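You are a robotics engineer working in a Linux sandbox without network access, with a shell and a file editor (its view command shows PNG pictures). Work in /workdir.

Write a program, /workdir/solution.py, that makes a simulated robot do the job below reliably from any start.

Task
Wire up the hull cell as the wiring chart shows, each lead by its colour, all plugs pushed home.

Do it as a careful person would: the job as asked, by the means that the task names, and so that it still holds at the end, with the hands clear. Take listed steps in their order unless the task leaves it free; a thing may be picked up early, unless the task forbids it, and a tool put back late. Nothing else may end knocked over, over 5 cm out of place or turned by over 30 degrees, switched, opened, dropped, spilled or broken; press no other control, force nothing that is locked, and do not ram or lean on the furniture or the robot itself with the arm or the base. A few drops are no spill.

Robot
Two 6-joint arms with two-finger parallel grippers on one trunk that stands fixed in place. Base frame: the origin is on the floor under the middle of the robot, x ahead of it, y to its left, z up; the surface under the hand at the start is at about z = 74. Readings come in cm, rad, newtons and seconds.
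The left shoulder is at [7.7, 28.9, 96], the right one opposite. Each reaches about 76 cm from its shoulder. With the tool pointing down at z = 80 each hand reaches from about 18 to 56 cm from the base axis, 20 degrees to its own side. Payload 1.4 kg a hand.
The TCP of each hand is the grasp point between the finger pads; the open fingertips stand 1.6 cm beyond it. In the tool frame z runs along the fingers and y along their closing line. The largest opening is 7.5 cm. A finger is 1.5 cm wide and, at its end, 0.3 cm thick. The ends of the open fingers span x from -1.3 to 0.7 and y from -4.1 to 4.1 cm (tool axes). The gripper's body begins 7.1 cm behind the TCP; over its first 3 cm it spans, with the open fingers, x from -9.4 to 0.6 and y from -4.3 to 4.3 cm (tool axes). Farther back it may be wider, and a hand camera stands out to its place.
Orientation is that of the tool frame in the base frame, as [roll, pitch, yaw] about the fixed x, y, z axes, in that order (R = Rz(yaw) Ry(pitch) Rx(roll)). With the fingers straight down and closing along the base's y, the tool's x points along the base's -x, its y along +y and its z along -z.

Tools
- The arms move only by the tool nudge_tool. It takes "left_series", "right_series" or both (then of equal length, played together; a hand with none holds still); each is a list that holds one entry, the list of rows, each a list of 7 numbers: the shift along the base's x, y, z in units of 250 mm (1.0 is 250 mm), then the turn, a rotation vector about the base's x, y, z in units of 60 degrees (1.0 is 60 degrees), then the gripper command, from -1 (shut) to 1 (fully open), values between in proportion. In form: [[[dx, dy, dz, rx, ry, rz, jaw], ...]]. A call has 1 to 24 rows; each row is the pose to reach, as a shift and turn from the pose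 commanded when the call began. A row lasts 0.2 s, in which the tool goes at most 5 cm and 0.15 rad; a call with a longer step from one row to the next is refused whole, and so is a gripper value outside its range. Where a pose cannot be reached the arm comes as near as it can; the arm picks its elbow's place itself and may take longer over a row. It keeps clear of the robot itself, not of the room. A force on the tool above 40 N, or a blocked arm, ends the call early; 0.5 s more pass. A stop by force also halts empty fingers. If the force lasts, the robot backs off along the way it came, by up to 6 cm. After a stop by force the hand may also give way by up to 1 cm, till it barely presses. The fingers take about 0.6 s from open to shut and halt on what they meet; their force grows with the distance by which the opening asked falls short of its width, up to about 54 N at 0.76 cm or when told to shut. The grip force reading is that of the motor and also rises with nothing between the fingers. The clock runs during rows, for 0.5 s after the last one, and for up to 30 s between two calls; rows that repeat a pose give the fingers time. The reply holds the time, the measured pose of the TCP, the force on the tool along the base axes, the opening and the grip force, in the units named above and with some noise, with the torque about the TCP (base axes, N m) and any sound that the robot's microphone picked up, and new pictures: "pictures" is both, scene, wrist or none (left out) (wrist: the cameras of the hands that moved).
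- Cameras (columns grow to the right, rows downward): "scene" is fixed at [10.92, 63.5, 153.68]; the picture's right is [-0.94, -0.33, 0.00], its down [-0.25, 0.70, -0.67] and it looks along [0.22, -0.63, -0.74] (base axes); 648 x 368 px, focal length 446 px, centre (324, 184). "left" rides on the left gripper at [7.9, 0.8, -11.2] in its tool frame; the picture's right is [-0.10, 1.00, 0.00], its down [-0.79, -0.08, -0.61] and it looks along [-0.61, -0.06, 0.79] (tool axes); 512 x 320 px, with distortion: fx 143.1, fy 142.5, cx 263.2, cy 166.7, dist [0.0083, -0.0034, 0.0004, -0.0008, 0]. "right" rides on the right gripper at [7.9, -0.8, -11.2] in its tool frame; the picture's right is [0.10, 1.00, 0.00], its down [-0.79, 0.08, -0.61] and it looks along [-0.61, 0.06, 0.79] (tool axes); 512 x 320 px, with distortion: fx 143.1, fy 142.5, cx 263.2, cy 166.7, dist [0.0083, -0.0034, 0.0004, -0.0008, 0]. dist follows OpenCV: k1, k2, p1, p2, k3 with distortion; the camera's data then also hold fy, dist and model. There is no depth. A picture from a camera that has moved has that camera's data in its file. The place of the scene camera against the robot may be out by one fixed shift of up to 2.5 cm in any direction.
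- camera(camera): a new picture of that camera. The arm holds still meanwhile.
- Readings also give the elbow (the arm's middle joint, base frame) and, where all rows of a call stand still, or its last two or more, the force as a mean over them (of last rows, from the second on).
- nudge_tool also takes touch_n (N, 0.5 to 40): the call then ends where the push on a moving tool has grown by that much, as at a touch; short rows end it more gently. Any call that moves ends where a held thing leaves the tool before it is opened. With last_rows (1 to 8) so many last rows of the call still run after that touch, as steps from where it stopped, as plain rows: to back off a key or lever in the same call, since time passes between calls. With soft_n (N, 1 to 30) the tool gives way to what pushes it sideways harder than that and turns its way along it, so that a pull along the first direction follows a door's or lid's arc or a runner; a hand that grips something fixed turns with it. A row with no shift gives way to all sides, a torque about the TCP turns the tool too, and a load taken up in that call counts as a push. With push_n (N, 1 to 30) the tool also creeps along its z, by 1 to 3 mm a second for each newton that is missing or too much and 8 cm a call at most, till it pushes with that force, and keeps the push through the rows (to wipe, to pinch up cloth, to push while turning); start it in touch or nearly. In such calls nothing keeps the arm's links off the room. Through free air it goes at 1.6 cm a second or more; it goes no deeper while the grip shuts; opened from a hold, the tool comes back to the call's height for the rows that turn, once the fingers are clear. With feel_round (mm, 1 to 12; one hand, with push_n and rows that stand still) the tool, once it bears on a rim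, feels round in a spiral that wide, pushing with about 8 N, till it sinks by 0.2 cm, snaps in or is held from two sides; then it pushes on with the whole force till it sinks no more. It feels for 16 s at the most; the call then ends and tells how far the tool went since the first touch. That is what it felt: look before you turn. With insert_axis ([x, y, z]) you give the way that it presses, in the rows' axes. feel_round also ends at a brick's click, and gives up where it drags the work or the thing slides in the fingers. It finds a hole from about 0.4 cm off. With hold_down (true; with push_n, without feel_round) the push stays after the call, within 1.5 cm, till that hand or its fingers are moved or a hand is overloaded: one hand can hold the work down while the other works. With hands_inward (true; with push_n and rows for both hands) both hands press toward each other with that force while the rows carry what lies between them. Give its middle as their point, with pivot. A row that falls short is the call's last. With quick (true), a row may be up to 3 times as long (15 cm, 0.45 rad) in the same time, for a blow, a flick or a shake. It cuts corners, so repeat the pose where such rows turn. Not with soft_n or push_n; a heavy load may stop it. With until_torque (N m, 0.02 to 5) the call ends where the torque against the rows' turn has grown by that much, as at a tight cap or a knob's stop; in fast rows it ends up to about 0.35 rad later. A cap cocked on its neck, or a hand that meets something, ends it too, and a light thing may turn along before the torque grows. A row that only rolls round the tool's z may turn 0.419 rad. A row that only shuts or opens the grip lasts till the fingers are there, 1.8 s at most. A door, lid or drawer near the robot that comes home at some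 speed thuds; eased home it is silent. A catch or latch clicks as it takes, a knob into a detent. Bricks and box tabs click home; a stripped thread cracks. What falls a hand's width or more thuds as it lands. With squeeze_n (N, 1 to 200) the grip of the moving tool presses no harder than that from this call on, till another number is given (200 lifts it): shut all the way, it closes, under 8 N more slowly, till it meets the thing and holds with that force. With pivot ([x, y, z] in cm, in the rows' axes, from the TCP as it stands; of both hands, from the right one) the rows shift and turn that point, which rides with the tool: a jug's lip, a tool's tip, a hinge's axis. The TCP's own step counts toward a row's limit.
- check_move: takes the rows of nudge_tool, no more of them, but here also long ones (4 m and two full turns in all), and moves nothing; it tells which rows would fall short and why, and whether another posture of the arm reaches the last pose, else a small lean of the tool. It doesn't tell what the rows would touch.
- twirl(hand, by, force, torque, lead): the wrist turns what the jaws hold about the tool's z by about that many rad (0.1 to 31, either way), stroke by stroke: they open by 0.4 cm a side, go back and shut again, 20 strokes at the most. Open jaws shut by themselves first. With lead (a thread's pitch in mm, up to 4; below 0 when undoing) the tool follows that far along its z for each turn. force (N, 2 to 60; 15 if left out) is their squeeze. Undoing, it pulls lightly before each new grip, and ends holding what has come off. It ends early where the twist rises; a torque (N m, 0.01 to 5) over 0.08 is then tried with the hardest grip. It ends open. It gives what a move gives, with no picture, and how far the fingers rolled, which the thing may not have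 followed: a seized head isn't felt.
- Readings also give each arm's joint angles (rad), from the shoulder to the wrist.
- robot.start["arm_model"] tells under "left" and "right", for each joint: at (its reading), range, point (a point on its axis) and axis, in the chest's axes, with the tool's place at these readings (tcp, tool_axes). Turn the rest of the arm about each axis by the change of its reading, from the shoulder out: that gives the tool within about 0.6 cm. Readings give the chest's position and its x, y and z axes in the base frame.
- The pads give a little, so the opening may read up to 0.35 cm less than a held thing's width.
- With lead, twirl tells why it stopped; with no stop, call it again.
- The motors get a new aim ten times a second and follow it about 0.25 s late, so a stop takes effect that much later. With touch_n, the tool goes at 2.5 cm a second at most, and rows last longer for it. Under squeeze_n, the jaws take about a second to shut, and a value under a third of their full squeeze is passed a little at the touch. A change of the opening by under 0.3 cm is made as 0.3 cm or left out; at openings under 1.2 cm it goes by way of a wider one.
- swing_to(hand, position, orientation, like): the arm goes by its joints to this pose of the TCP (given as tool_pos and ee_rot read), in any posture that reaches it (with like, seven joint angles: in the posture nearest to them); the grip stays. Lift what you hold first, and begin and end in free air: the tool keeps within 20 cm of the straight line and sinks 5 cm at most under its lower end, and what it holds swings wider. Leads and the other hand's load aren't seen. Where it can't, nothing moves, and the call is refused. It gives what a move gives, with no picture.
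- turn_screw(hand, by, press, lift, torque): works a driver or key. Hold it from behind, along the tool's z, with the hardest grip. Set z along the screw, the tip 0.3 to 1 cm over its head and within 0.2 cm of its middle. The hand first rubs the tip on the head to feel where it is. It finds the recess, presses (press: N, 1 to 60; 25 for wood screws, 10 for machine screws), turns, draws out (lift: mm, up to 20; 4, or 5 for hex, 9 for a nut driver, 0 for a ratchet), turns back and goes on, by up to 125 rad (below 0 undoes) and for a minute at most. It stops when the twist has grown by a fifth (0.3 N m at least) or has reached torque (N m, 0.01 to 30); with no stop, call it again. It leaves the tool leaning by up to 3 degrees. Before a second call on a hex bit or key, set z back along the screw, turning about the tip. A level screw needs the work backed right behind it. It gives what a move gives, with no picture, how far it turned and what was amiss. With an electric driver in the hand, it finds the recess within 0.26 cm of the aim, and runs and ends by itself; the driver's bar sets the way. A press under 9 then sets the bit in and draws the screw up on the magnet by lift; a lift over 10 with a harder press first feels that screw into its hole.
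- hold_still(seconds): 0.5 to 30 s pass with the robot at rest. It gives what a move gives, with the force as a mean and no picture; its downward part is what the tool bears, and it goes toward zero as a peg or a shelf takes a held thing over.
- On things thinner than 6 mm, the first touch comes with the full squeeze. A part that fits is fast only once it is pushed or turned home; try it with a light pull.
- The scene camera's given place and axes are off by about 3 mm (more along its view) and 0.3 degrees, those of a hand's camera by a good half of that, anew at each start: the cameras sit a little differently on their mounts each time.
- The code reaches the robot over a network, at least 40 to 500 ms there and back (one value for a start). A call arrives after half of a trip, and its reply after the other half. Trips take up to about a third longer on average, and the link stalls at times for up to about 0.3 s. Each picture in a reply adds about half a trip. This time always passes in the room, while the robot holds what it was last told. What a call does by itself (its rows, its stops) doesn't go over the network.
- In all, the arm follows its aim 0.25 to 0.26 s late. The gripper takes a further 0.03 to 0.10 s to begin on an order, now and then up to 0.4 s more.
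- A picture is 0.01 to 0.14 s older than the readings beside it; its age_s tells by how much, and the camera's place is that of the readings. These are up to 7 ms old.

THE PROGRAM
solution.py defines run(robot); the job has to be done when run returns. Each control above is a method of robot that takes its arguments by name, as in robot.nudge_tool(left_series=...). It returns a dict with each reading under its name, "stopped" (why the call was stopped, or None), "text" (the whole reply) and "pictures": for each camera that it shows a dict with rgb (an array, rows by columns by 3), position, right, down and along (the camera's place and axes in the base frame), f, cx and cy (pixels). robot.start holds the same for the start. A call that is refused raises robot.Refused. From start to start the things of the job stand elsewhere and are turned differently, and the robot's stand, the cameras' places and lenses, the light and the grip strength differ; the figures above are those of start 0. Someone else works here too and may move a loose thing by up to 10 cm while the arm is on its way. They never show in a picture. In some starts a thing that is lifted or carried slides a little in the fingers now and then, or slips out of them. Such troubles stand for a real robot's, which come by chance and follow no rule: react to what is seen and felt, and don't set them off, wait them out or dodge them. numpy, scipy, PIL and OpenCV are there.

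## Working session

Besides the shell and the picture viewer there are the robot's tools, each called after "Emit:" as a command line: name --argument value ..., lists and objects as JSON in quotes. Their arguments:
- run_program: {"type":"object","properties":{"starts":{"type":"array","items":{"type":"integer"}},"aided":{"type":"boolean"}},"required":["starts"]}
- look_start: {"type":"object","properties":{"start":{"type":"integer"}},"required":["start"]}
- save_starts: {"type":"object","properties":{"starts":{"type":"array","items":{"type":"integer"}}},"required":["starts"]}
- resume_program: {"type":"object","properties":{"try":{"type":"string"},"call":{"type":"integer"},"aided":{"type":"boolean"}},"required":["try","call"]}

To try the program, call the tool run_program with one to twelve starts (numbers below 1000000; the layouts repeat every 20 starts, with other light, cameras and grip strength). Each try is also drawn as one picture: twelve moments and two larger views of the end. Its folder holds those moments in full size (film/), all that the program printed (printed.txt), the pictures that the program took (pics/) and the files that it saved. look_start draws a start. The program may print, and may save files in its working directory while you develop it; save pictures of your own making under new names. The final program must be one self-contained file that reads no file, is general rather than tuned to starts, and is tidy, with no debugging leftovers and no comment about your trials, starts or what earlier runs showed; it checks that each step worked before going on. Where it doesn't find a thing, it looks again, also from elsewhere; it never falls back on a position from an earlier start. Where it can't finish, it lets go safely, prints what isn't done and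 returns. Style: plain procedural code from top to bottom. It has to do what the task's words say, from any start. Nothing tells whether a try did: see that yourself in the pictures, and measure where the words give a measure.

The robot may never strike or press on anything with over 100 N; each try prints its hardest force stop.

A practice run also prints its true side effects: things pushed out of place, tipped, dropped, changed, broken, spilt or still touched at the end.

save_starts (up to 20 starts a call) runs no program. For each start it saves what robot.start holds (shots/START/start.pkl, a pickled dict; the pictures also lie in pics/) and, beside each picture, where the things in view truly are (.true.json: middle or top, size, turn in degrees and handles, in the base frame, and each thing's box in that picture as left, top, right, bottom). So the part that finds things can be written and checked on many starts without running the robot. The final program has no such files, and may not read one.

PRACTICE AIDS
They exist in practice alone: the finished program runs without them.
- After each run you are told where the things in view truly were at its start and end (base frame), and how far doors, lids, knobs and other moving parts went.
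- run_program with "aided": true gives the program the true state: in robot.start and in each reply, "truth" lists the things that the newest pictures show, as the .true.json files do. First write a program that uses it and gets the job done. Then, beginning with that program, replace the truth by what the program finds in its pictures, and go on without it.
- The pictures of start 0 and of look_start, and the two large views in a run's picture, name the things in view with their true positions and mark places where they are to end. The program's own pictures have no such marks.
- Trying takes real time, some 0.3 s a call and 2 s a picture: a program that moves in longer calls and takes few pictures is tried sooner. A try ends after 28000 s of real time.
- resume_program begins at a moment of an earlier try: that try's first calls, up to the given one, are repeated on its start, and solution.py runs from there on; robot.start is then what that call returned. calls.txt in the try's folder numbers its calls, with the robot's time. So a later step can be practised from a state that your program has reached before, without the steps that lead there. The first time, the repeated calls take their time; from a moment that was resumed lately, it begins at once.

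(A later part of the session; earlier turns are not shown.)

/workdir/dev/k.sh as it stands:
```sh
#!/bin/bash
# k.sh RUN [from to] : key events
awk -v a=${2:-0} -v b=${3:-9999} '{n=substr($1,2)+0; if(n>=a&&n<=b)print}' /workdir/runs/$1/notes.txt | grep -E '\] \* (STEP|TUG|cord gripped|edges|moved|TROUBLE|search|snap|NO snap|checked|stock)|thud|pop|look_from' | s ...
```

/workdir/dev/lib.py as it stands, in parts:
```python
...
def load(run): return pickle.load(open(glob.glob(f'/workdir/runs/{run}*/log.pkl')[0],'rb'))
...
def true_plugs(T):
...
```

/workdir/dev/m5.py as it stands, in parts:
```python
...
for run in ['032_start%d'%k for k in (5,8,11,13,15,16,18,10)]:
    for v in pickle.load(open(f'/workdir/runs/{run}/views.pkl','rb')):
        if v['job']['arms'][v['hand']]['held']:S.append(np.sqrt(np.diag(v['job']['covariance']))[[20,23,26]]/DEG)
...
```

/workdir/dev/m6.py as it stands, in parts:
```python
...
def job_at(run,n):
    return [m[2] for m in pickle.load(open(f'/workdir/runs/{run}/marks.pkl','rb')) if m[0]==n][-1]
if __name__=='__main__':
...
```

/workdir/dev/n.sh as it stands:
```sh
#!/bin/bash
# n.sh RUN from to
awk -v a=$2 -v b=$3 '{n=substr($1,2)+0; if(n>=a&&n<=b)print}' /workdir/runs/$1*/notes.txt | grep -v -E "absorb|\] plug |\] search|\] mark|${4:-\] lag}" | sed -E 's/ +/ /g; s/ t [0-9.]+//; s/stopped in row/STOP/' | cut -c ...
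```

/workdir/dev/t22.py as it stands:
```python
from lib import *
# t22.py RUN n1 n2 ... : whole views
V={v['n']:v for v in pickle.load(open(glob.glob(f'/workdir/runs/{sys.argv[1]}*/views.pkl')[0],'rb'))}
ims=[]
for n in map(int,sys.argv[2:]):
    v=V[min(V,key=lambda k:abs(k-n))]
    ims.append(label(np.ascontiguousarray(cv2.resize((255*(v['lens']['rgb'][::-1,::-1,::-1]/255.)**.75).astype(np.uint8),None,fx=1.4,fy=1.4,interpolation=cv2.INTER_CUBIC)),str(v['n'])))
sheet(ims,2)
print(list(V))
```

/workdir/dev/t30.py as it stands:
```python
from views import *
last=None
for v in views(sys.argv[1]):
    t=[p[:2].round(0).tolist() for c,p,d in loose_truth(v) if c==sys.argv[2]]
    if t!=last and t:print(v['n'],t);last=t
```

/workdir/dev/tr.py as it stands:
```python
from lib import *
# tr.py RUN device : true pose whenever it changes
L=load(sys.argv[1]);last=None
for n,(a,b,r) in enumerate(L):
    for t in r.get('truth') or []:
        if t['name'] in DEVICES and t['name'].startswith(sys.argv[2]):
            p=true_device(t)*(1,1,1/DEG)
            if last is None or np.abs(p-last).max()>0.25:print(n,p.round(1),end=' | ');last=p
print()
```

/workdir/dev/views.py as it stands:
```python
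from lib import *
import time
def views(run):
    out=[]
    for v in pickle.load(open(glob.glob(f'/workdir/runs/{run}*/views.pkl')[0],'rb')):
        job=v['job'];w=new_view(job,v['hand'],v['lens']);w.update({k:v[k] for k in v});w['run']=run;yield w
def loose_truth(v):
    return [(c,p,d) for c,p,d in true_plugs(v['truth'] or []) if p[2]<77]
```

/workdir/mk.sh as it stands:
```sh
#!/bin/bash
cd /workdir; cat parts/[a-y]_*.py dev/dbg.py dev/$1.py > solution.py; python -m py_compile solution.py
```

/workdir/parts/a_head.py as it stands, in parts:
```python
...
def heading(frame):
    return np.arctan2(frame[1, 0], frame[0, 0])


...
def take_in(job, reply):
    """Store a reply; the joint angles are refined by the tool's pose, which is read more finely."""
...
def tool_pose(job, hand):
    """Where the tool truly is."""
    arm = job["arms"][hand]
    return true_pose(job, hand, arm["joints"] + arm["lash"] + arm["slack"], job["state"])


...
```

View /workdir/tmp/a.png

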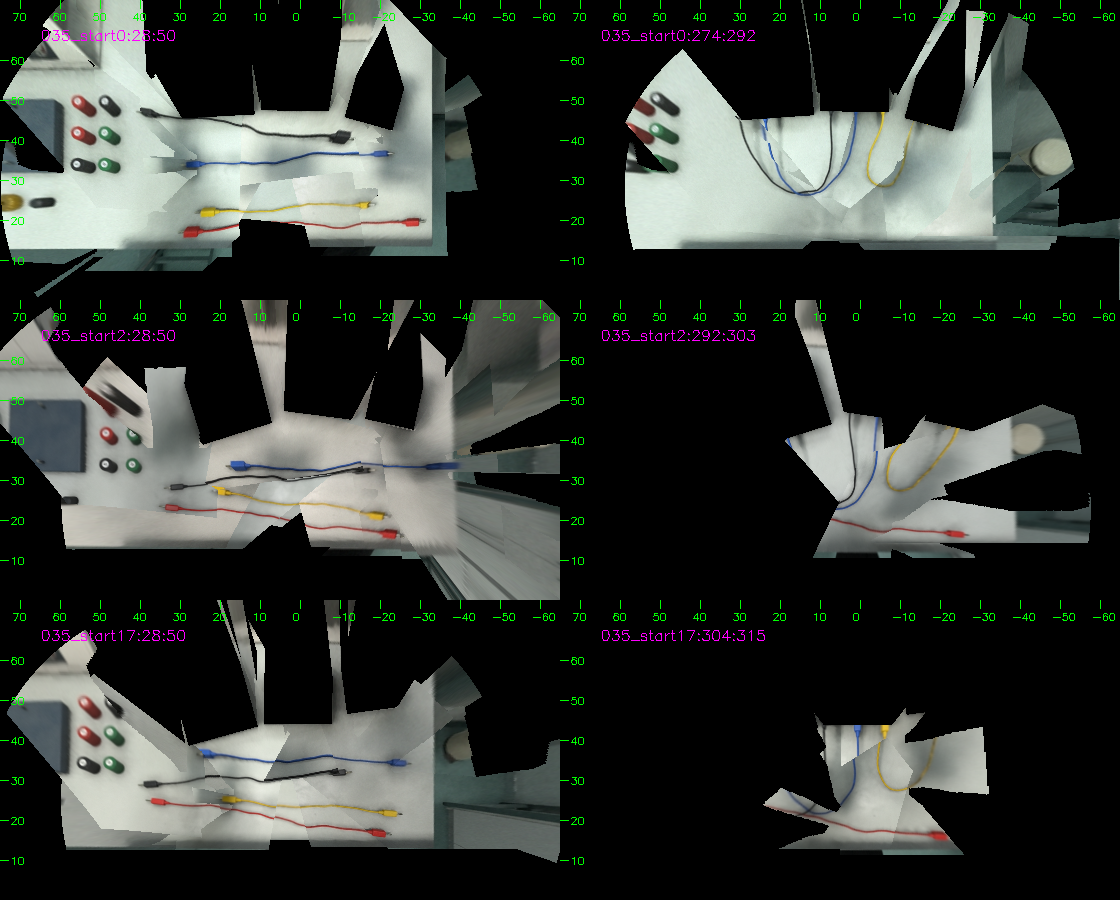

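```bash
cd /workdir/dev; ./n.sh 035_start0 222 250 "\] lag|settle" 130 | head -42; python t22.py 035_start0 222 226 233 236 241 245
```

```text
[222] * STEP yellow [ 22.4 -25.99] -84 left OUT skew/tilt/lean [-12, 46, 0] clutter 0.16 cost 1.02 share 0.96 r 19
[223] l 15 [22.62, -24.46, 81.02] F [-0.8, 1.6, 3.0] gap 3.45 0.00 
[224] l 3 [22.55, -24.41, 78.2] F [-0.1, -1.3, 2.4] gap 3.45 0.10 
[225] close (np.float64(0.8888888888888888), array([-0.09, 0.01, 0.23]), array([ 22.39, -25.88, 74.98]))
[226] l 15 [22.42, -24.03, 77.82] F [-0.6, 2.5, -0.6] gap 3.45 0.20 
[227] l 15 [22.5, -24.36, 78.1] F [-0.3, 0.9, 0.3] gap 3.45 0.00 
[228] l 19 [22.57, -24.53, 76.52] F [-1.0, 1.9, 0.9] gap 3.45 0.20 
[229] l 3 [22.55, -24.53, 76.51] F [-2.1, 1.8, 0.5] gap 1.32 54.10 
[229] * gripped [ 0.06 0.15 -0.25] 1.32 54.10
[230] l 5 [22.43, -24.11, 82.82] F [0.1, 0.2, 0.9] gap 0.00 41.20 STOP 5 (left hand): the held thing left the tool; the commanded 
[230] * TROUBLE STOP 5 (left hand): the held thing left the tool; the commanded pose is now the measured one
[231] l 3 [22.45, -24.11, 82.83] F [-0.4, 0.6, -0.7] gap 3.19 0.10 
[232] l 2 [22.25, -23.74, 83.64] F [0.0, 0.5, -3.4] gap 3.19 0.00 
[232] * search ['yellow'] True
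[233] l 24 [28.3, -16.93, 85.14] F [-7.7, 12.5, -1.6] gap 7.48 0.00 
[234] l 8 [27.14, -16.19, 84.93] F [5.5, -7.6, 0.0] gap 7.48 0.00 
[236] * STEP yellow [ 21.87 -27.58] -96 left OUT skew/tilt/lean [-25, 46, 0] clutter 0.00 cost 2.00 share 1.02 r 22
[237] l 24 [22.21, -19.99, 84.17] F [-4.3, 6.9, 0.2] gap 3.98 0.10 
[238] l 24 [21.38, -26.24, 83.66] F [4.2, -8.2, 1.4] gap 3.98 0.10 
[239] l 8 [21.06, -28.12, 84.21] F [-0.5, 3.6, 1.5] gap 3.98 0.00 
[241] * STEP yellow [ 22.48 -26.96] -96 left OUT skew/tilt/lean [-25, 46, 0] clutter 0.16 cost 2.82 share 0.93 r 17
[242] l 4 [23.34, -25.77, 81.17] F [6.4, -12.9, -2.6] gap 3.98 0.00 
[243] l 3 [23.13, -26.15, 78.76] F [0.5, -0.7, 2.3] gap 3.98 0.10 
[245] close (np.float64(0.926829268292683), array([-0.03, -0.01, 0.11]), array([ 22.47, -26.92, 74.86]))
[246] l 15 [23.14, -25.95, 78.55] F [-1.5, 3.6, -0.6] gap 3.98 0.00 
[247] l 19 [23.1, -26.16, 76.83] F [-2.3, 2.6, 0.8] gap 3.98 0.10 
[248] l 3 [23.12, -26.16, 76.82] F [-1.7, 5.4, 1.9] gap 1.28 54.80 thud, thud
[248] * gripped [-0.13 0.13 -0.37] 1.28 54.80
[249] l 5 [23.12, -25.79, 83.19] F [-0.5, 1.2, -2.3] gap 1.28 54.00 
[250] l 22 [35.4, -11.53, 82.4] F [-3.3, 5.1, -0.3] gap 1.28 53.90 
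[3, 5, 7, 9, 11, 13, 15, 19, 21, 23, 25, 27, 29, 31, 34, 37, 39, 42, 45, 48, 58, 64, 67, 75, 79, 89, 91, 94, 102, 106, 119, 122, 130, 134, 146, 151, 154, 162, 166, 176, 181, 184, 195, 198, 201, 206, 217, 222, 225, 236, 241, 245, 253, 256, 260, 265, 277, 279, 281, 284, 286, 288, 292, 295, 298, 300, 302, 304, 306, 309, 311, 313, 315, 317, 319, 321, 324, 326, 328, 330, 333, 336, 338, 341, 343, 346, 348, 352, 355, 358, 361]
```

View /workdir/tmp/a.png

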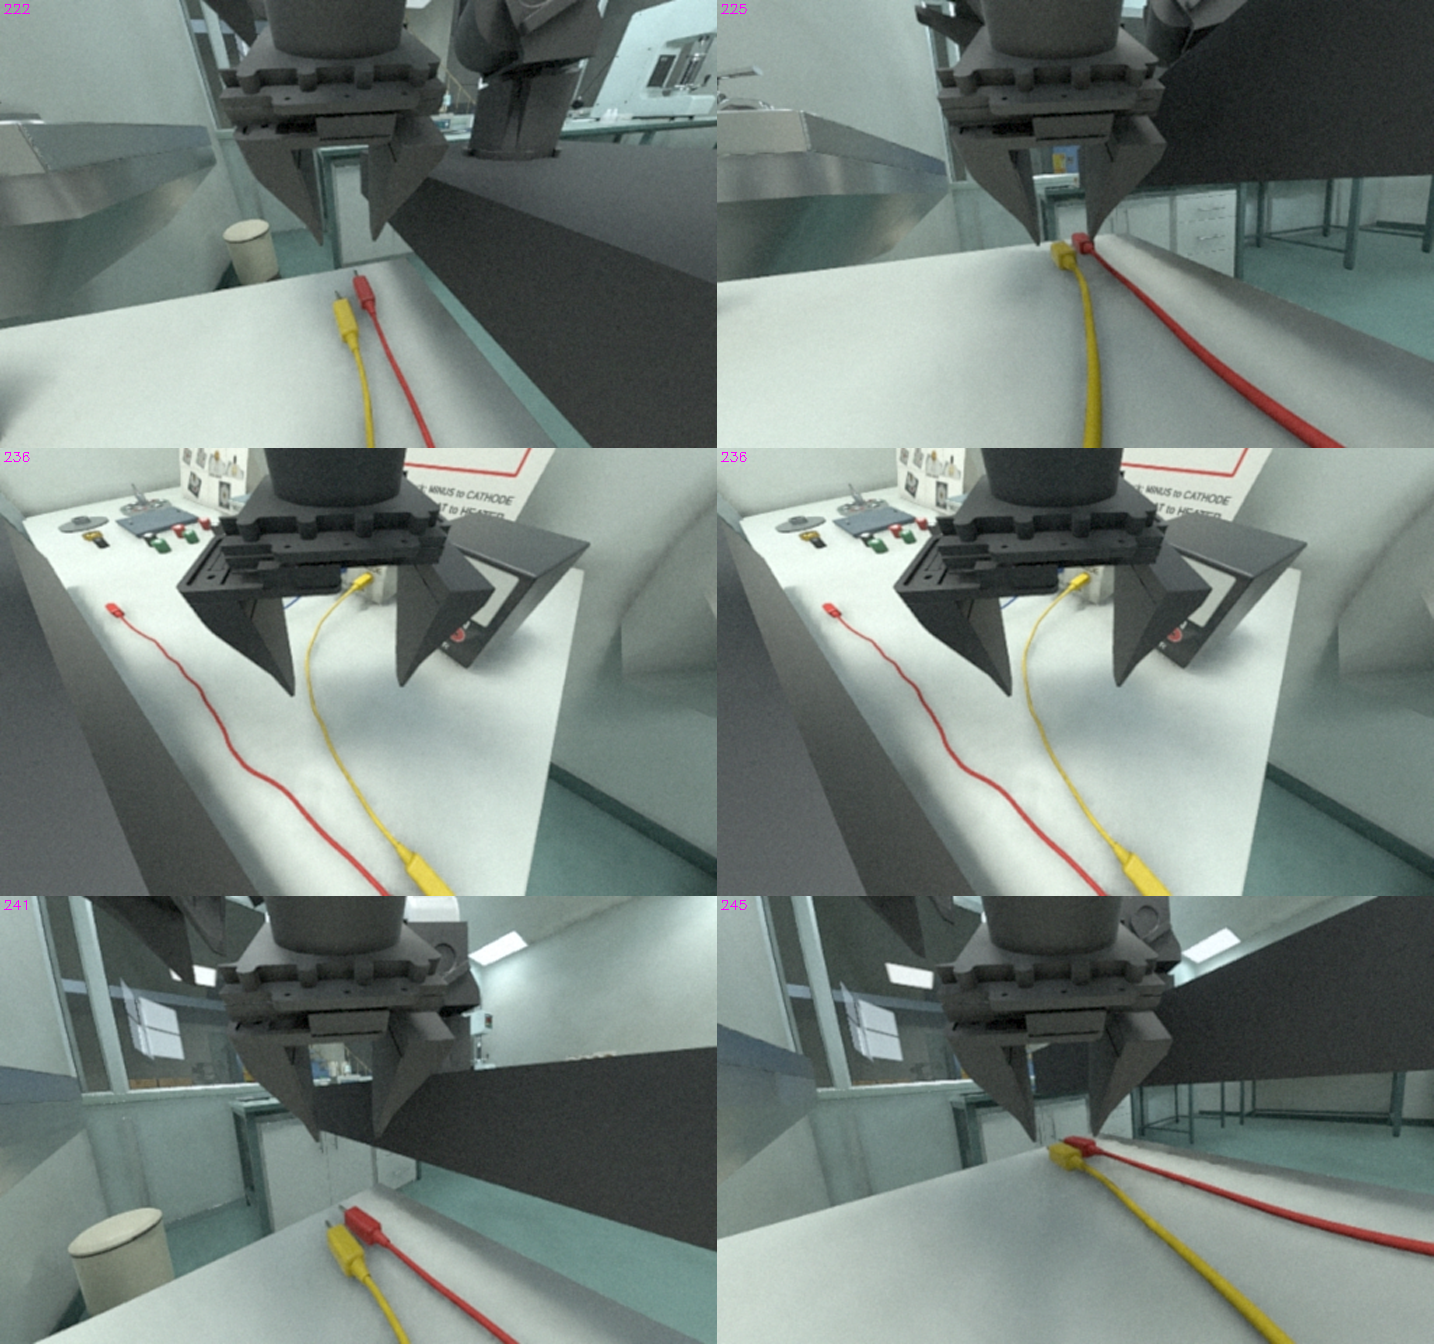

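```bash
cd /workdir; cat > dev/x10.py <<'E'

def run(robot):
    def shot(tag):
        r = robot.camera(camera="left"); cv2.imwrite(f"s_{tag}.png", r["pictures"]["left"]["rgb"][::-1, ::-1, ::-1])
        print(tag, r.get("heard"), [(t["name"], np.round(t["centre"], 1).tolist()) for t in r["truth"] if t["name"] in ("red plug", "yellow plug", "red lead")])
    shot("a")
    r = robot.nudge_tool(left_series=[[[0, 0, 0, 0, 0, 0, -1]] * 3]); print(r.get("heard"), r["left_finger_gap"], r["time"])
    shot("b")
    r = robot.camera(camera="scene"); cv2.imwrite("s_c.png", r["pictures"]["scene"]["rgb"][..., ::-1])
    print([(t["name"], np.round(t["centre"], 1).tolist()) for t in r["truth"] if t["name"] in ("red plug", "yellow plug", "red lead")])
E
./mk.sh x10; sed -n '246,251p' runs/035_start0/calls.txt | cut -c1-160; cd dev; python - <<'E'
from lib import *
L=load('035_start0')
for n in (236,241,245,253,256):
    print(n,[(t['name'],np.round(t['centre'],1).tolist()) for t in L[n][2].get('truth',[]) if t['name'] in('red plug','red lead','yellow plug')])
E
```

```text
246 544.1 s nudge_tool
247 548.5 s nudge_tool
248 550.0 s nudge_tool
249 551.6 s nudge_tool
250 556.6 s nudge_tool
251 557.8 s nudge_tool
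236 [('red lead', [19.4, -0.8, 74.3]), ('red plug', [18.5, 26.9, 74.7]), ('red plug', [20.2, -28.5, 74.7]), ('yellow plug', [46.2, -4.0, 78.2]), ('yellow plug', [22.5, -27.5, 74.7])]
241 [('red lead', [19.4, -0.8, 74.3]), ('red plug', [18.5, 26.9, 74.7]), ('red plug', [20.2, -28.5, 74.7]), ('yellow plug', [46.2, -4.0, 78.2]), ('yellow plug', [22.5, -27.5, 74.7])]
245 [('red lead', [19.4, -0.8, 74.3]), ('red plug', [18.5, 26.9, 74.7]), ('red plug', [20.2, -28.5, 74.7]), ('yellow plug', [46.2, -4.0, 78.2]), ('yellow plug', [22.5, -27.5, 74.7])]
253 [('red lead', [15.8, 29.3, 3.5]), ('red plug', [5.7, 9.8, 15.3]), ('red plug', [27.9, 51.7, 0.7]), ('yellow plug', [46.2, -4.0, 78.2]), ('yellow plug', [37.7, -12.4, 77.6])]
256 [('red lead', [15.8, 29.3, 3.5]), ('red plug', [5.7, 9.8, 15.3]), ('red plug', [27.9, 51.7, 0.7]), ('yellow plug', [46.2, -4.0, 78.2]), ('yellow plug', [39.3, -5.2, 85.1])]
```

Emit:
resume_program --try "035_start0" --call 247 --aided true

```text
start 0: the program ran to its end; ended at 550 s after 4 calls; force stops 0; side effects: hc yellow lead b is still touched; picture: runs/036_start0/film.png
truly, at the start (base frame, cm): red lead middle [19.5, -0.8, 74.3]; red plug middle [18.5, 26.9, 74.7], turned 66.0 degrees; red plug middle [20.2, -28.5, 74.7], turned 100.0 degrees; yellow lead middle [23.6, 3.4, 74.3]; yellow plug middle [23.0, 23.1, 74.7], turned 125.0 degrees; yellow plug middle [24.3, -16.3, 74.7], turned 102.0 degrees; black lead middle [43.1, 14.0, 74.3]; black plug middle [46.4, 37.5, 74.7], turned 7.0 degrees; black plug middle [39.7, -9.4, 74.7], turned 56.0 degrees; blue lead middle [35.3, 2.8, 74.3]; blue plug middle [34.0, 26.4, 74.7], turned 97.0 degrees; blue plug middle [36.8, -20.9, 74.7], turned 95.0 degrees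; ammeter middle [49.6, -18.4, 80.4], turned -106.0 degrees; rectifier middle [54.1, 21.0, 79.1], turned -87.0 degrees; hull cell middle [53.6, 1.4, 81.1], turned -91.0 degrees; green specimen middle [33.5, 46.0, 75.2], turned 58.0 degrees
truly, at the end (base frame, cm): red lead middle [19.3, -0.8, 74.3]; red plug middle [18.5, 26.9, 74.7], turned 71.0 degrees; red plug middle [17.9, -28.4, 74.7], turned 79.0 degrees; yellow lead middle [31.2, -11.5, 75.3]; yellow plug middle [46.2, -4.0, 78.2], turned 8.0 degrees; yellow plug middle [21.8, -27.8, 74.7], turned 148.0 degrees; black lead middle [33.4, 15.3, 76.0]; black plug middle [44.4, 26.0, 78.2], turned 73.0 degrees; black plug middle [46.3, 7.0, 78.2], turned 96.0 degrees; blue lead middle [33.5, 11.4, 76.0]; blue plug middle [44.8, 20.5, 78.2], turned -48.0 degrees; blue plug middle [46.3, 1.5, 78.2], turned 152.0 degrees; ammeter middle [49.6, -18.4, 80.4], turned -106.0 degrees; hull cell middle [53.6, 1.4, 81.1], turned -91.0 degrees
a None [('red lead', [19.4, -0.8, 74.3]), ('red plug', [18.5, 26.9, 74.7]), ('red plug', [20.2, -28.5, 74.7]), ('yellow plug', [46.2, -4.0, 78.2]), ('yellow plug', [22.5, -27.5, 74.7])]
None 1.28 550.1
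b None [('red lead', [19.3, -0.8, 74.3]), ('red plug', [18.5, 26.9, 74.7]), ('red plug', [17.9, -28.4, 74.7]), ('yellow plug', [46.2, -4.0, 78.2]), ('yellow plug', [21.8, -27.8, 74.7])]
[('red lead', [19.3, -0.8, 74.3]), ('red plug', [18.5, 26.9, 74.7]), ('red plug', [17.9, -28.4, 74.7]), ('yellow plug', [46.2, -4.0, 78.2]), ('yellow plug', [21.8, -27.8, 74.7])]
```

```bash
cd /workdir; python - <<'E'
import cv2,numpy as np,glob
a=[cv2.resize(cv2.imread(f'runs/036_start0/s_{t}.png')[110:260,170:370],None,fx=3,fy=3,interpolation=cv2.INTER_CUBIC) for t in 'ab']
cv2.imwrite('tmp/a.png',np.hstack(a))
E
```

```text
(no output)
```

View /workdir/tmp/a.png

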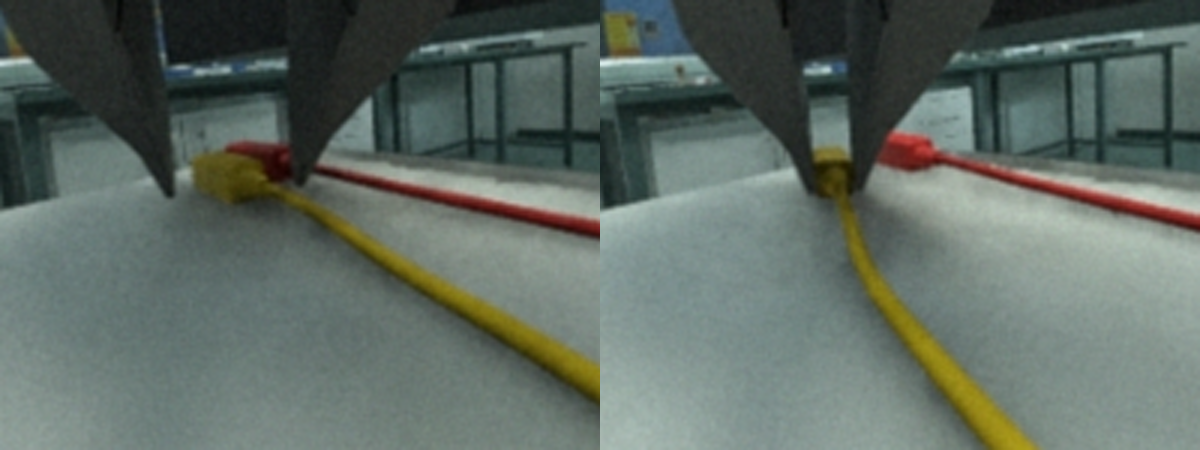

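```bash
cd /workdir/dev; for r in 9 1; do echo == $r; ./k.sh 035_start$r | grep -v -E "search" | awk '/STEP/{p=$0;next} {if(p)print p; p=""; print}' | cut -c1-112| head -46; python tr.py 035_start$r rec | cut -c1-100 | head -12; done
```

```text
== 9
[34] edges [np.float64(25.0), np.float64(-43.5)]
[52] stock ['blue', 'black', 'yellow', 'red'] 7 [('black', [44.0, -29.0]), ('blue', [50.0, -34.0]), ('yellow', [
[72] STEP blue [49.92 13.28] 91 left HEAT [-25, 46, 0] clutter 0.06 cost 1.30 share 0.93 r 20
[95] snap True
[106] STEP blue [ 48.8 -26.11] -64 right HEATER [0, 46, 0] cost 0.00 share 0.90 r 20
[130] snap True
[138] STEP black [ 43.91 -28.89] -89 right CATHODE [0, 46, 0] cost 0.00 share 1.00 r 20
[163] snap True
[173] STEP black [45.59 22.2 ] 50 left MINUS [0, 46, 0] cost 0.00 share 0.99 r 20
[194] snap True
[202] STEP yellow [29.84 12.44] 94 right ANODE [12, 46, 0] clutter 0.19 cost 1.19 share 0.92 r 20
[213] moved hull cell 0.70 [ 0. -0.02 -0.02]
[231] snap True
[240] STEP yellow [ 37.13 -38.42] -68 right OUT [0, 46, 0] cost 0.00 share 0.93 r 21
[262] snap True
[267] STEP red [ 28.7 -26.56] -96 right IN [25, 46, 0] cost 1.00 share 0.92 r 21
[288] snap True
[299] STEP red [33.72 16.61] 91 right PLUS [0, 46, 0] clutter 0.04 cost 0.49 share 0.96 r 19
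[329] snap True
[332] look_from there is no clear way
[345] checked {'HEAT'}
[364] TUG blue [51.16 18.25 74.7 ] 37 ('left', array([40.25, 12. ]), np.float64(4.621100407755323))
[371] cord gripped 0.31 [ 29.74 -13.65] [36.02 -2.29]
[373] l 24 [34.09, -3.83, 79.23] F [11.3, 13.6, 1.3] gap 0.31 50.00 pop
[373] TROUBLE the hand didn't get there
[381] STEP blue [38.1 -4.35] 26 left HEAT [-12, 46, 0] clutter 0.29 cost 1.68 share 0.81 r 20
[389] TROUBLE the fingers didn't shut on the plug alone
[397] STEP blue [37.93 -4.48] 10 left HEAT [0, 46, 0] clutter 0.11 cost 1.53 share 0.89 r 20
[405] TROUBLE the fingers didn't shut on the plug alone
[413] STEP blue [37.96 -4.77] 10 right HEAT [0, 46, 0] clutter 0.02 cost 1.67 share 0.89 r 20
[420] TROUBLE the fingers didn't shut on the plug alone
[428] STEP blue [37.88 -4.62] 10 left HEAT [12, 46, 0] clutter 0.17 cost 3.06 share 0.87 r 21
[435] TROUBLE the fingers didn't shut on the plug alone
[443] STEP blue [37.77 -4.71] 13 right HEAT [-12, 46, 0] cost 2.81 share 0.85 r 20
[451] TROUBLE the fingers didn't shut on the plug alone
[456] STEP blue [37.64 -4.44] 4 right HEAT [12, 46, 0] clutter 0.05 cost 4.03 share 0.84 r 20
[463] TROUBLE the fingers didn't shut on the plug alone
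[473] STEP blue [37.6 -4.22] 11 left shift [0, 0, 0] clutter 0.02 cost 2.60 share 0.88 r 21
[481] TROUBLE the fingers didn't shut on the plug alone
[491] STEP blue [37.47 -4.46] 10 right shift [0, 0, 0] cost 2.50 share 0.91 r 21
[498] TROUBLE the fingers didn't shut on the plug alone
[508] STEP blue [37.79 -4.29] 10 left shift [0, 0, 0] high cost 4.07 share 0.86 r 21
[516] TROUBLE the fingers didn't shut on the plug alone
[522] STEP blue [37.6 -4.41] 10 left HEAT [-25, 46, 0] clutter 0.01 cost 4.04 share 0.87 r 20
[547] moved rectifier 6 [-4.18 -6.79 0.5 ]
[557] snap True
0 [52.6 12.4  1. ] | 373 [48.4  5.3 31. ] | 
== 1
[34] edges [np.float64(24.0), np.float64(-38.0)]
[43] stock ['blue', 'black', 'red', 'yellow'] 3 [('black', [35.0, 23.0]), ('yellow', [33.0, 16.0]), ('red', [40.
[45] STEP blue [46.12 25.62] 91 left HEAT [-12, 46, 0] clutter 0.01 cost 0.28 share 0.93 r 20
[73] snap True
[84] STEP blue [ 46.53 -20.51] -68 left HEATER [0, 46, 0] clutter 0.01 cost 0.04 share 0.80 r 18
[96] moved hull cell 6 [-0.01 0.01 0. ]
[110] snap True
[132] STEP black [ 41.18 -23.53] -87 left CATHODE [0, 46, 0] cost 0.00 share 0.97 r 17
[158] snap True
[165] STEP black [35.56 29.25] 92 left MINUS [-12, 46, 0] cost 0.23 share 0.99 r 20
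[187] snap True
[192] STEP red [39.85 33.14] 85 left PLUS [0, 46, 0] clutter 0.15 cost 0.77 share 0.93 r 20
[203] moved rectifier 0.70 [ 0.01 0.01 -0.03]
[221] snap True
[259] STEP red [ 28.08 -14.81] 167 right shift [0, 0, 0] back cost 4.50 share 0.58 r 21
[266] TROUBLE the fingers didn't shut on the plug alone
[385] STEP red [ 31.65 -24.93] -104 right IN [25, 46, -15] cost 2.50 share 0.93 r 21
[407] snap True
[414] STEP yellow [31.34 15.73] 114 right ANODE [0, 46, 0] clutter 0.03 cost 0.13 share 1.04 r 16
[436] snap True
[489] STEP yellow [ 32.23 -24.71] -86 right OUT [12, 46, 0] cost 0.23 share 0.93 r 21
[510] snap True
[517] look_from there is no clear way
[524] checked set()
0 [51. 16.  4.] | 
```

```bash
cd /workdir/dev; ./n.sh 035_start9 330 345 | grep -E "check|look_from" | grep -E "HEAT |look"; ./n.sh 035_start9 381 500 | grep -E "gripped" | head -4; ./n.sh 035_start1 221 385 | grep -E "STEP|TUG|search" | cut -c1-75 | awk 'NR<16 || NR%6==0'; python t30.py 035_start1 red | tail -4; python t22.py 035_start9 335 340 343 381 384 491 | tail -1 | cut -c300-
```

```text
[332] look_from there is no clear way
[335] check HEAT 1.00 False
[339] check HEAT 0.00 False
[342] check HEAT 0.45 False
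[345] check HEAT 0.13 False
[388] * gripped [-0.2 0.36 -0.32] 1.79 49.60
[404] * gripped [-0.18 0.2 -0.23] 1.83 49.60
[419] * gripped [-0.05 -0.1 -0.04] 1.83 49.70
[434] * gripped [-0.09 0.2 -0.13] 1.83 50.10
[224] * search ['red', 'yellow'] True
[227] * STEP red [ 30.83 -22.31] -113 right shift skew/tilt/lean [0, 0, 0] 
[229] * STEP red [ 30.86 -22.29] -114 right shift skew/tilt/lean [0, 0, 0] 
[242] * STEP red [ 26.8 -17.87] -142 right shift skew/tilt/lean [0, 0, 0] b
[244] * STEP red [ 27.19 -17.83] -141 right shift skew/tilt/lean [0, 0, 0] 
[257] * STEP red [ 28.05 -14.58] 162 right shift skew/tilt/lean [0, 0, 0] b
[259] * STEP red [ 28.08 -14.81] 167 right shift skew/tilt/lean [0, 0, 0] b
[267] * search ['red'] True
[269] * STEP red [ 27.79 -14.9 ] 165 left shift skew/tilt/lean [20, 20, 0] 
[274] * STEP red [ 27.89 -14.75] 165 left shift skew/tilt/lean [20, 20, 0] 
[290] * STEP red [ 28.76 -21.82] -131 right shift skew/tilt/lean [0, 0, 0] 
[294] * STEP red [ 28.89 -20.77] -131 right shift skew/tilt/lean [0, 0, 0] 
[307] * STEP red [ 27.5 -16.7] 166 right shift skew/tilt/lean [0, -15, 0] b
[309] * STEP red [ 27.34 -16.52] 167 right shift skew/tilt/lean [0, -15, 0]
[322] * STEP red [ 28.86 -24.47] -122 right shift skew/tilt/lean [0, 0, 0] 
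[339] * STEP red [ 27.25 -23.11] -126 right shift skew/tilt/lean [0, 0, 0] 
[385] * STEP red [ 31.65 -24.93] -104 right IN skew/tilt/lean [25, 46, -15]
[267] * STEP red [23.71 29.63] 86 right PLUS skew/tilt/lean [0, 46, 0] clut
[221] * STEP yellow [23.83 25.77] 116 right ANODE skew/tilt/lean [0, 46, 0]
[225] * STEP yellow [23.84 26.93] 84 right ANODE skew/tilt/lean [25, 46, 0]
[274] * STEP yellow [ 23.68 -21.74] -63 left OUT skew/tilt/lean [-25, 46, 0
[347] * search ['red'] True
[242] * search ['yellow'] True
[304] * STEP red [ 26.18 -21.43] -76 left IN skew/tilt/lean [0, 46, 0] clut
295 [[22.0, -30.0]]
310 [[28.0, -26.0]]
338 [[44.0, -21.0]]
342 [[47.0, -24.0]]
35, 339, 342, 345, 348, 352, 354, 356, 359, 362, 364, 367, 378, 381, 384, 394, 397, 400, 409, 413, 416, 423, 428, 431, 439, 443, 446, 454, 456, 459, 467, 473, 477, 485, 491, 494, 502, 508, 512, 519, 522, 525, 534, 537, 539, 542, 545, 547, 552, 563, 568, 571]
```

View /workdir/tmp/a.png

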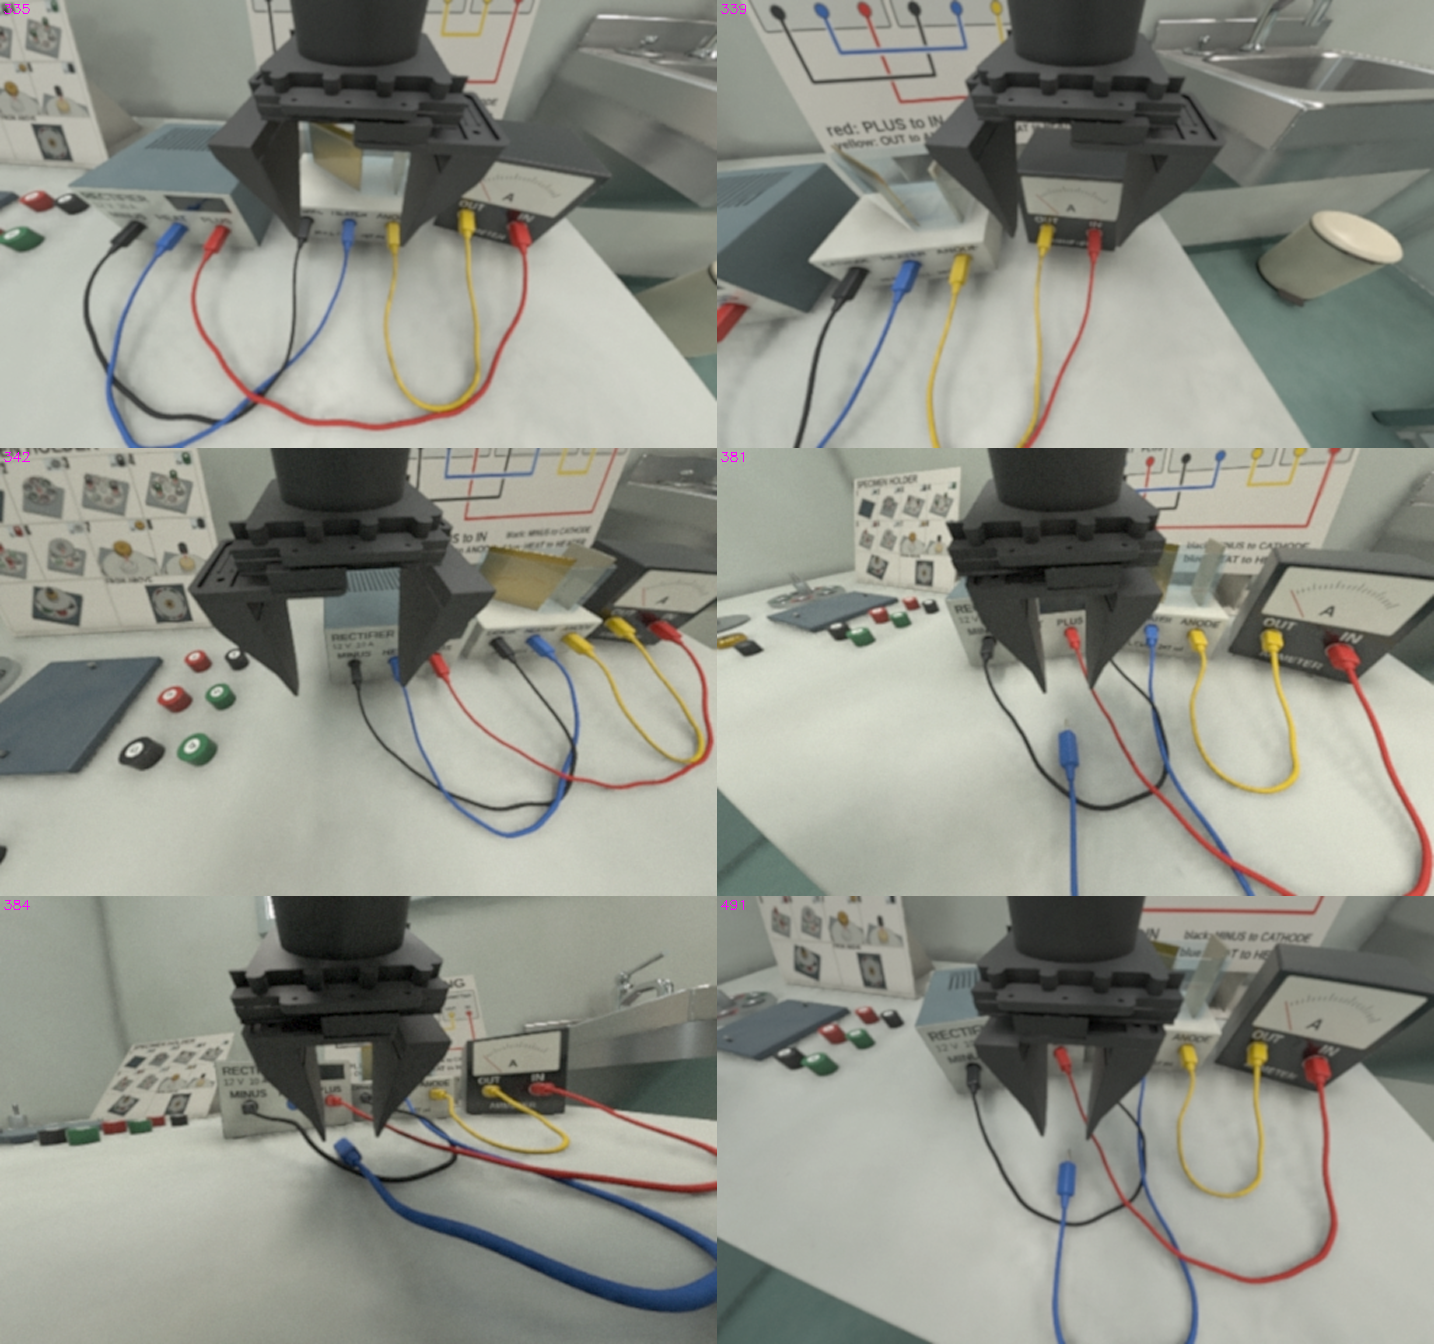

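```bash
cd /workdir/dev; grep -h -B1 "didn't shut" ../runs/03[25]_*/notes.txt | grep -v TROUBLE | head -0; for f in ../runs/03[25]_*/notes.txt; do grep -E "\* gripped" $f | awk -v f=$(basename $(dirname $f)) '{g=$(NF-1); if(g<1.2||g>1.42) s=s" "g} END{if(s)print f, s}'; done; cat > v4.py <<'E'
from views import *
import sys
run=sys.argv[1];L=load(run)
N=open(f'/workdir/runs/{run}/notes.txt').read().split('\n')
M=pickle.load(open(f'/workdir/runs/{run}/marks.pkl','rb'))
V={v['n']:v for v in pickle.load(open(f'/workdir/runs/{run}/views.pkl','rb'))}
for i,m in enumerate(M):
    if m[1]!='picked':continue
    st=[l for l in N if '* STEP' in l and int(l[1:l.index(']')])<=m[0]][-1]
    if 'shift' not in st:continue
    hand='left' if ' left ' in st else 'right';held=m[2]['arms'][hand]['held'];c=held['colour']
    # release call
    n=next((k for k in range(m[0],len(L)) if L[k][0]=='nudge_tool' and L[k][2][hand+'_finger_gap']>2),None)
    if n is None:continue
    j=m[2];take_in(j,L[n][2]);f=tool_pose(j,hand)@held['grip'];g=held['from']@held['grip']
    k=min(x for x in V if x>n);T=[(p,d) for cc,p,d in true_plugs(V[k]['truth']) if cc==c and p[2]<77]
    if not T:continue
    p,d=min(T,key=lambda t:np.linalg.norm(t[0]-f[:3,3]))
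    print(run[4:],m[0],c[:3],hand[0],'anch'*(held['anchor'] is not None),'from %.0f,%.0f,%.0f'%(*g[:2,3],heading(g)/DEG),'laid %.0f,%.0f,%.0f'%(*f[:2,3],heading(f)/DEG),'ended %.0f,%.0f,%.0f'%(*p[:2],np.degrees(np.arctan2(d[1],d[0]))))
E
for r in 1 4 6 7 8 12 14 17 19; do python v4.py 035_start$r; done 2>&1 | cut -c1-100
```

```text
032_start17  0.00
035_start1  1.82
035_start19  0.55
035_start6  1.44
035_start9  1.79 1.83 1.83 1.83 1.83 1.83 1.83 1.83 1.83
start1 122 yel l  from 34,16,97 laid 25,17,91 ended 29,21,94
start1 236 red r anch from 31,-22,-114 laid 52,-17,136 ended 27,-15,165
start1 251 red r anch from 27,-18,-141 laid 52,-17,137 ended 27,-15,165
start1 283 red l anch from 28,-15,-175 laid 27,45,-22 ended 28,-22,-132
start1 301 red r anch from 29,-21,-131 laid 23,-30,113 ended 27,-17,165
start1 316 red r anch from 27,-16,167 laid 28,-24,118 ended 28,-25,-123
start1 331 red r anch from 29,-24,-122 laid 48,-23,141 ended 31,-26,-107
start1 346 red r anch from 27,-23,-126 laid 48,-22,139 ended 31,-26,-107
start1 361 red r anch from 27,-24,-119 laid 28,-45,-163 ended 31,-26,-107
start4 50 yel l  from 41,13,85 laid 30,21,55 ended 30,21,54
start4 321 red l anch from 31,21,94 laid 31,15,64 ended 29,15,70
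start6 134 yel l  from 31,11,83 laid 33,19,52 ended 34,20,53
start7 56 yel l  from 37,15,81 laid 28,19,80 ended 28,19,79
start7 122 blu l anch from 37,24,45 laid 36,13,-15 ended 37,16,19
start7 163 bla l  from 32,19,96 laid 31,28,67 ended 31,29,84
start8 77 yel l  from 31,33,78 laid 36,31,109 ended 37,31,101
start8 92 yel l  from 36,31,101 laid 30,31,101 ended 31,32,112
start8 107 yel l  from 30,31,112 laid 36,31,112 ended 37,32,98
start8 122 yel l  from 36,32,99 laid 24,31,99 ended 24,31,121
start12 117 yel l  from 28,14,94 laid 24,16,94 ended 24,17,97
start12 304 red r anch from 22,-29,-65 laid 27,-26,-56 ended 28,-26,-57
start14 57 yel l  from 31,27,92 laid 24,33,91 ended 24,33,92
start17 48 yel l  from 25,17,85 laid 24,27,85 ended 25,27,86
start17 268 yel r anch from 19,-23,-77 laid 23,-21,-77 ended 25,-22,-63
start19 56 yel l  from 32,19,89 laid 24,31,88 ended 24,31,80
```

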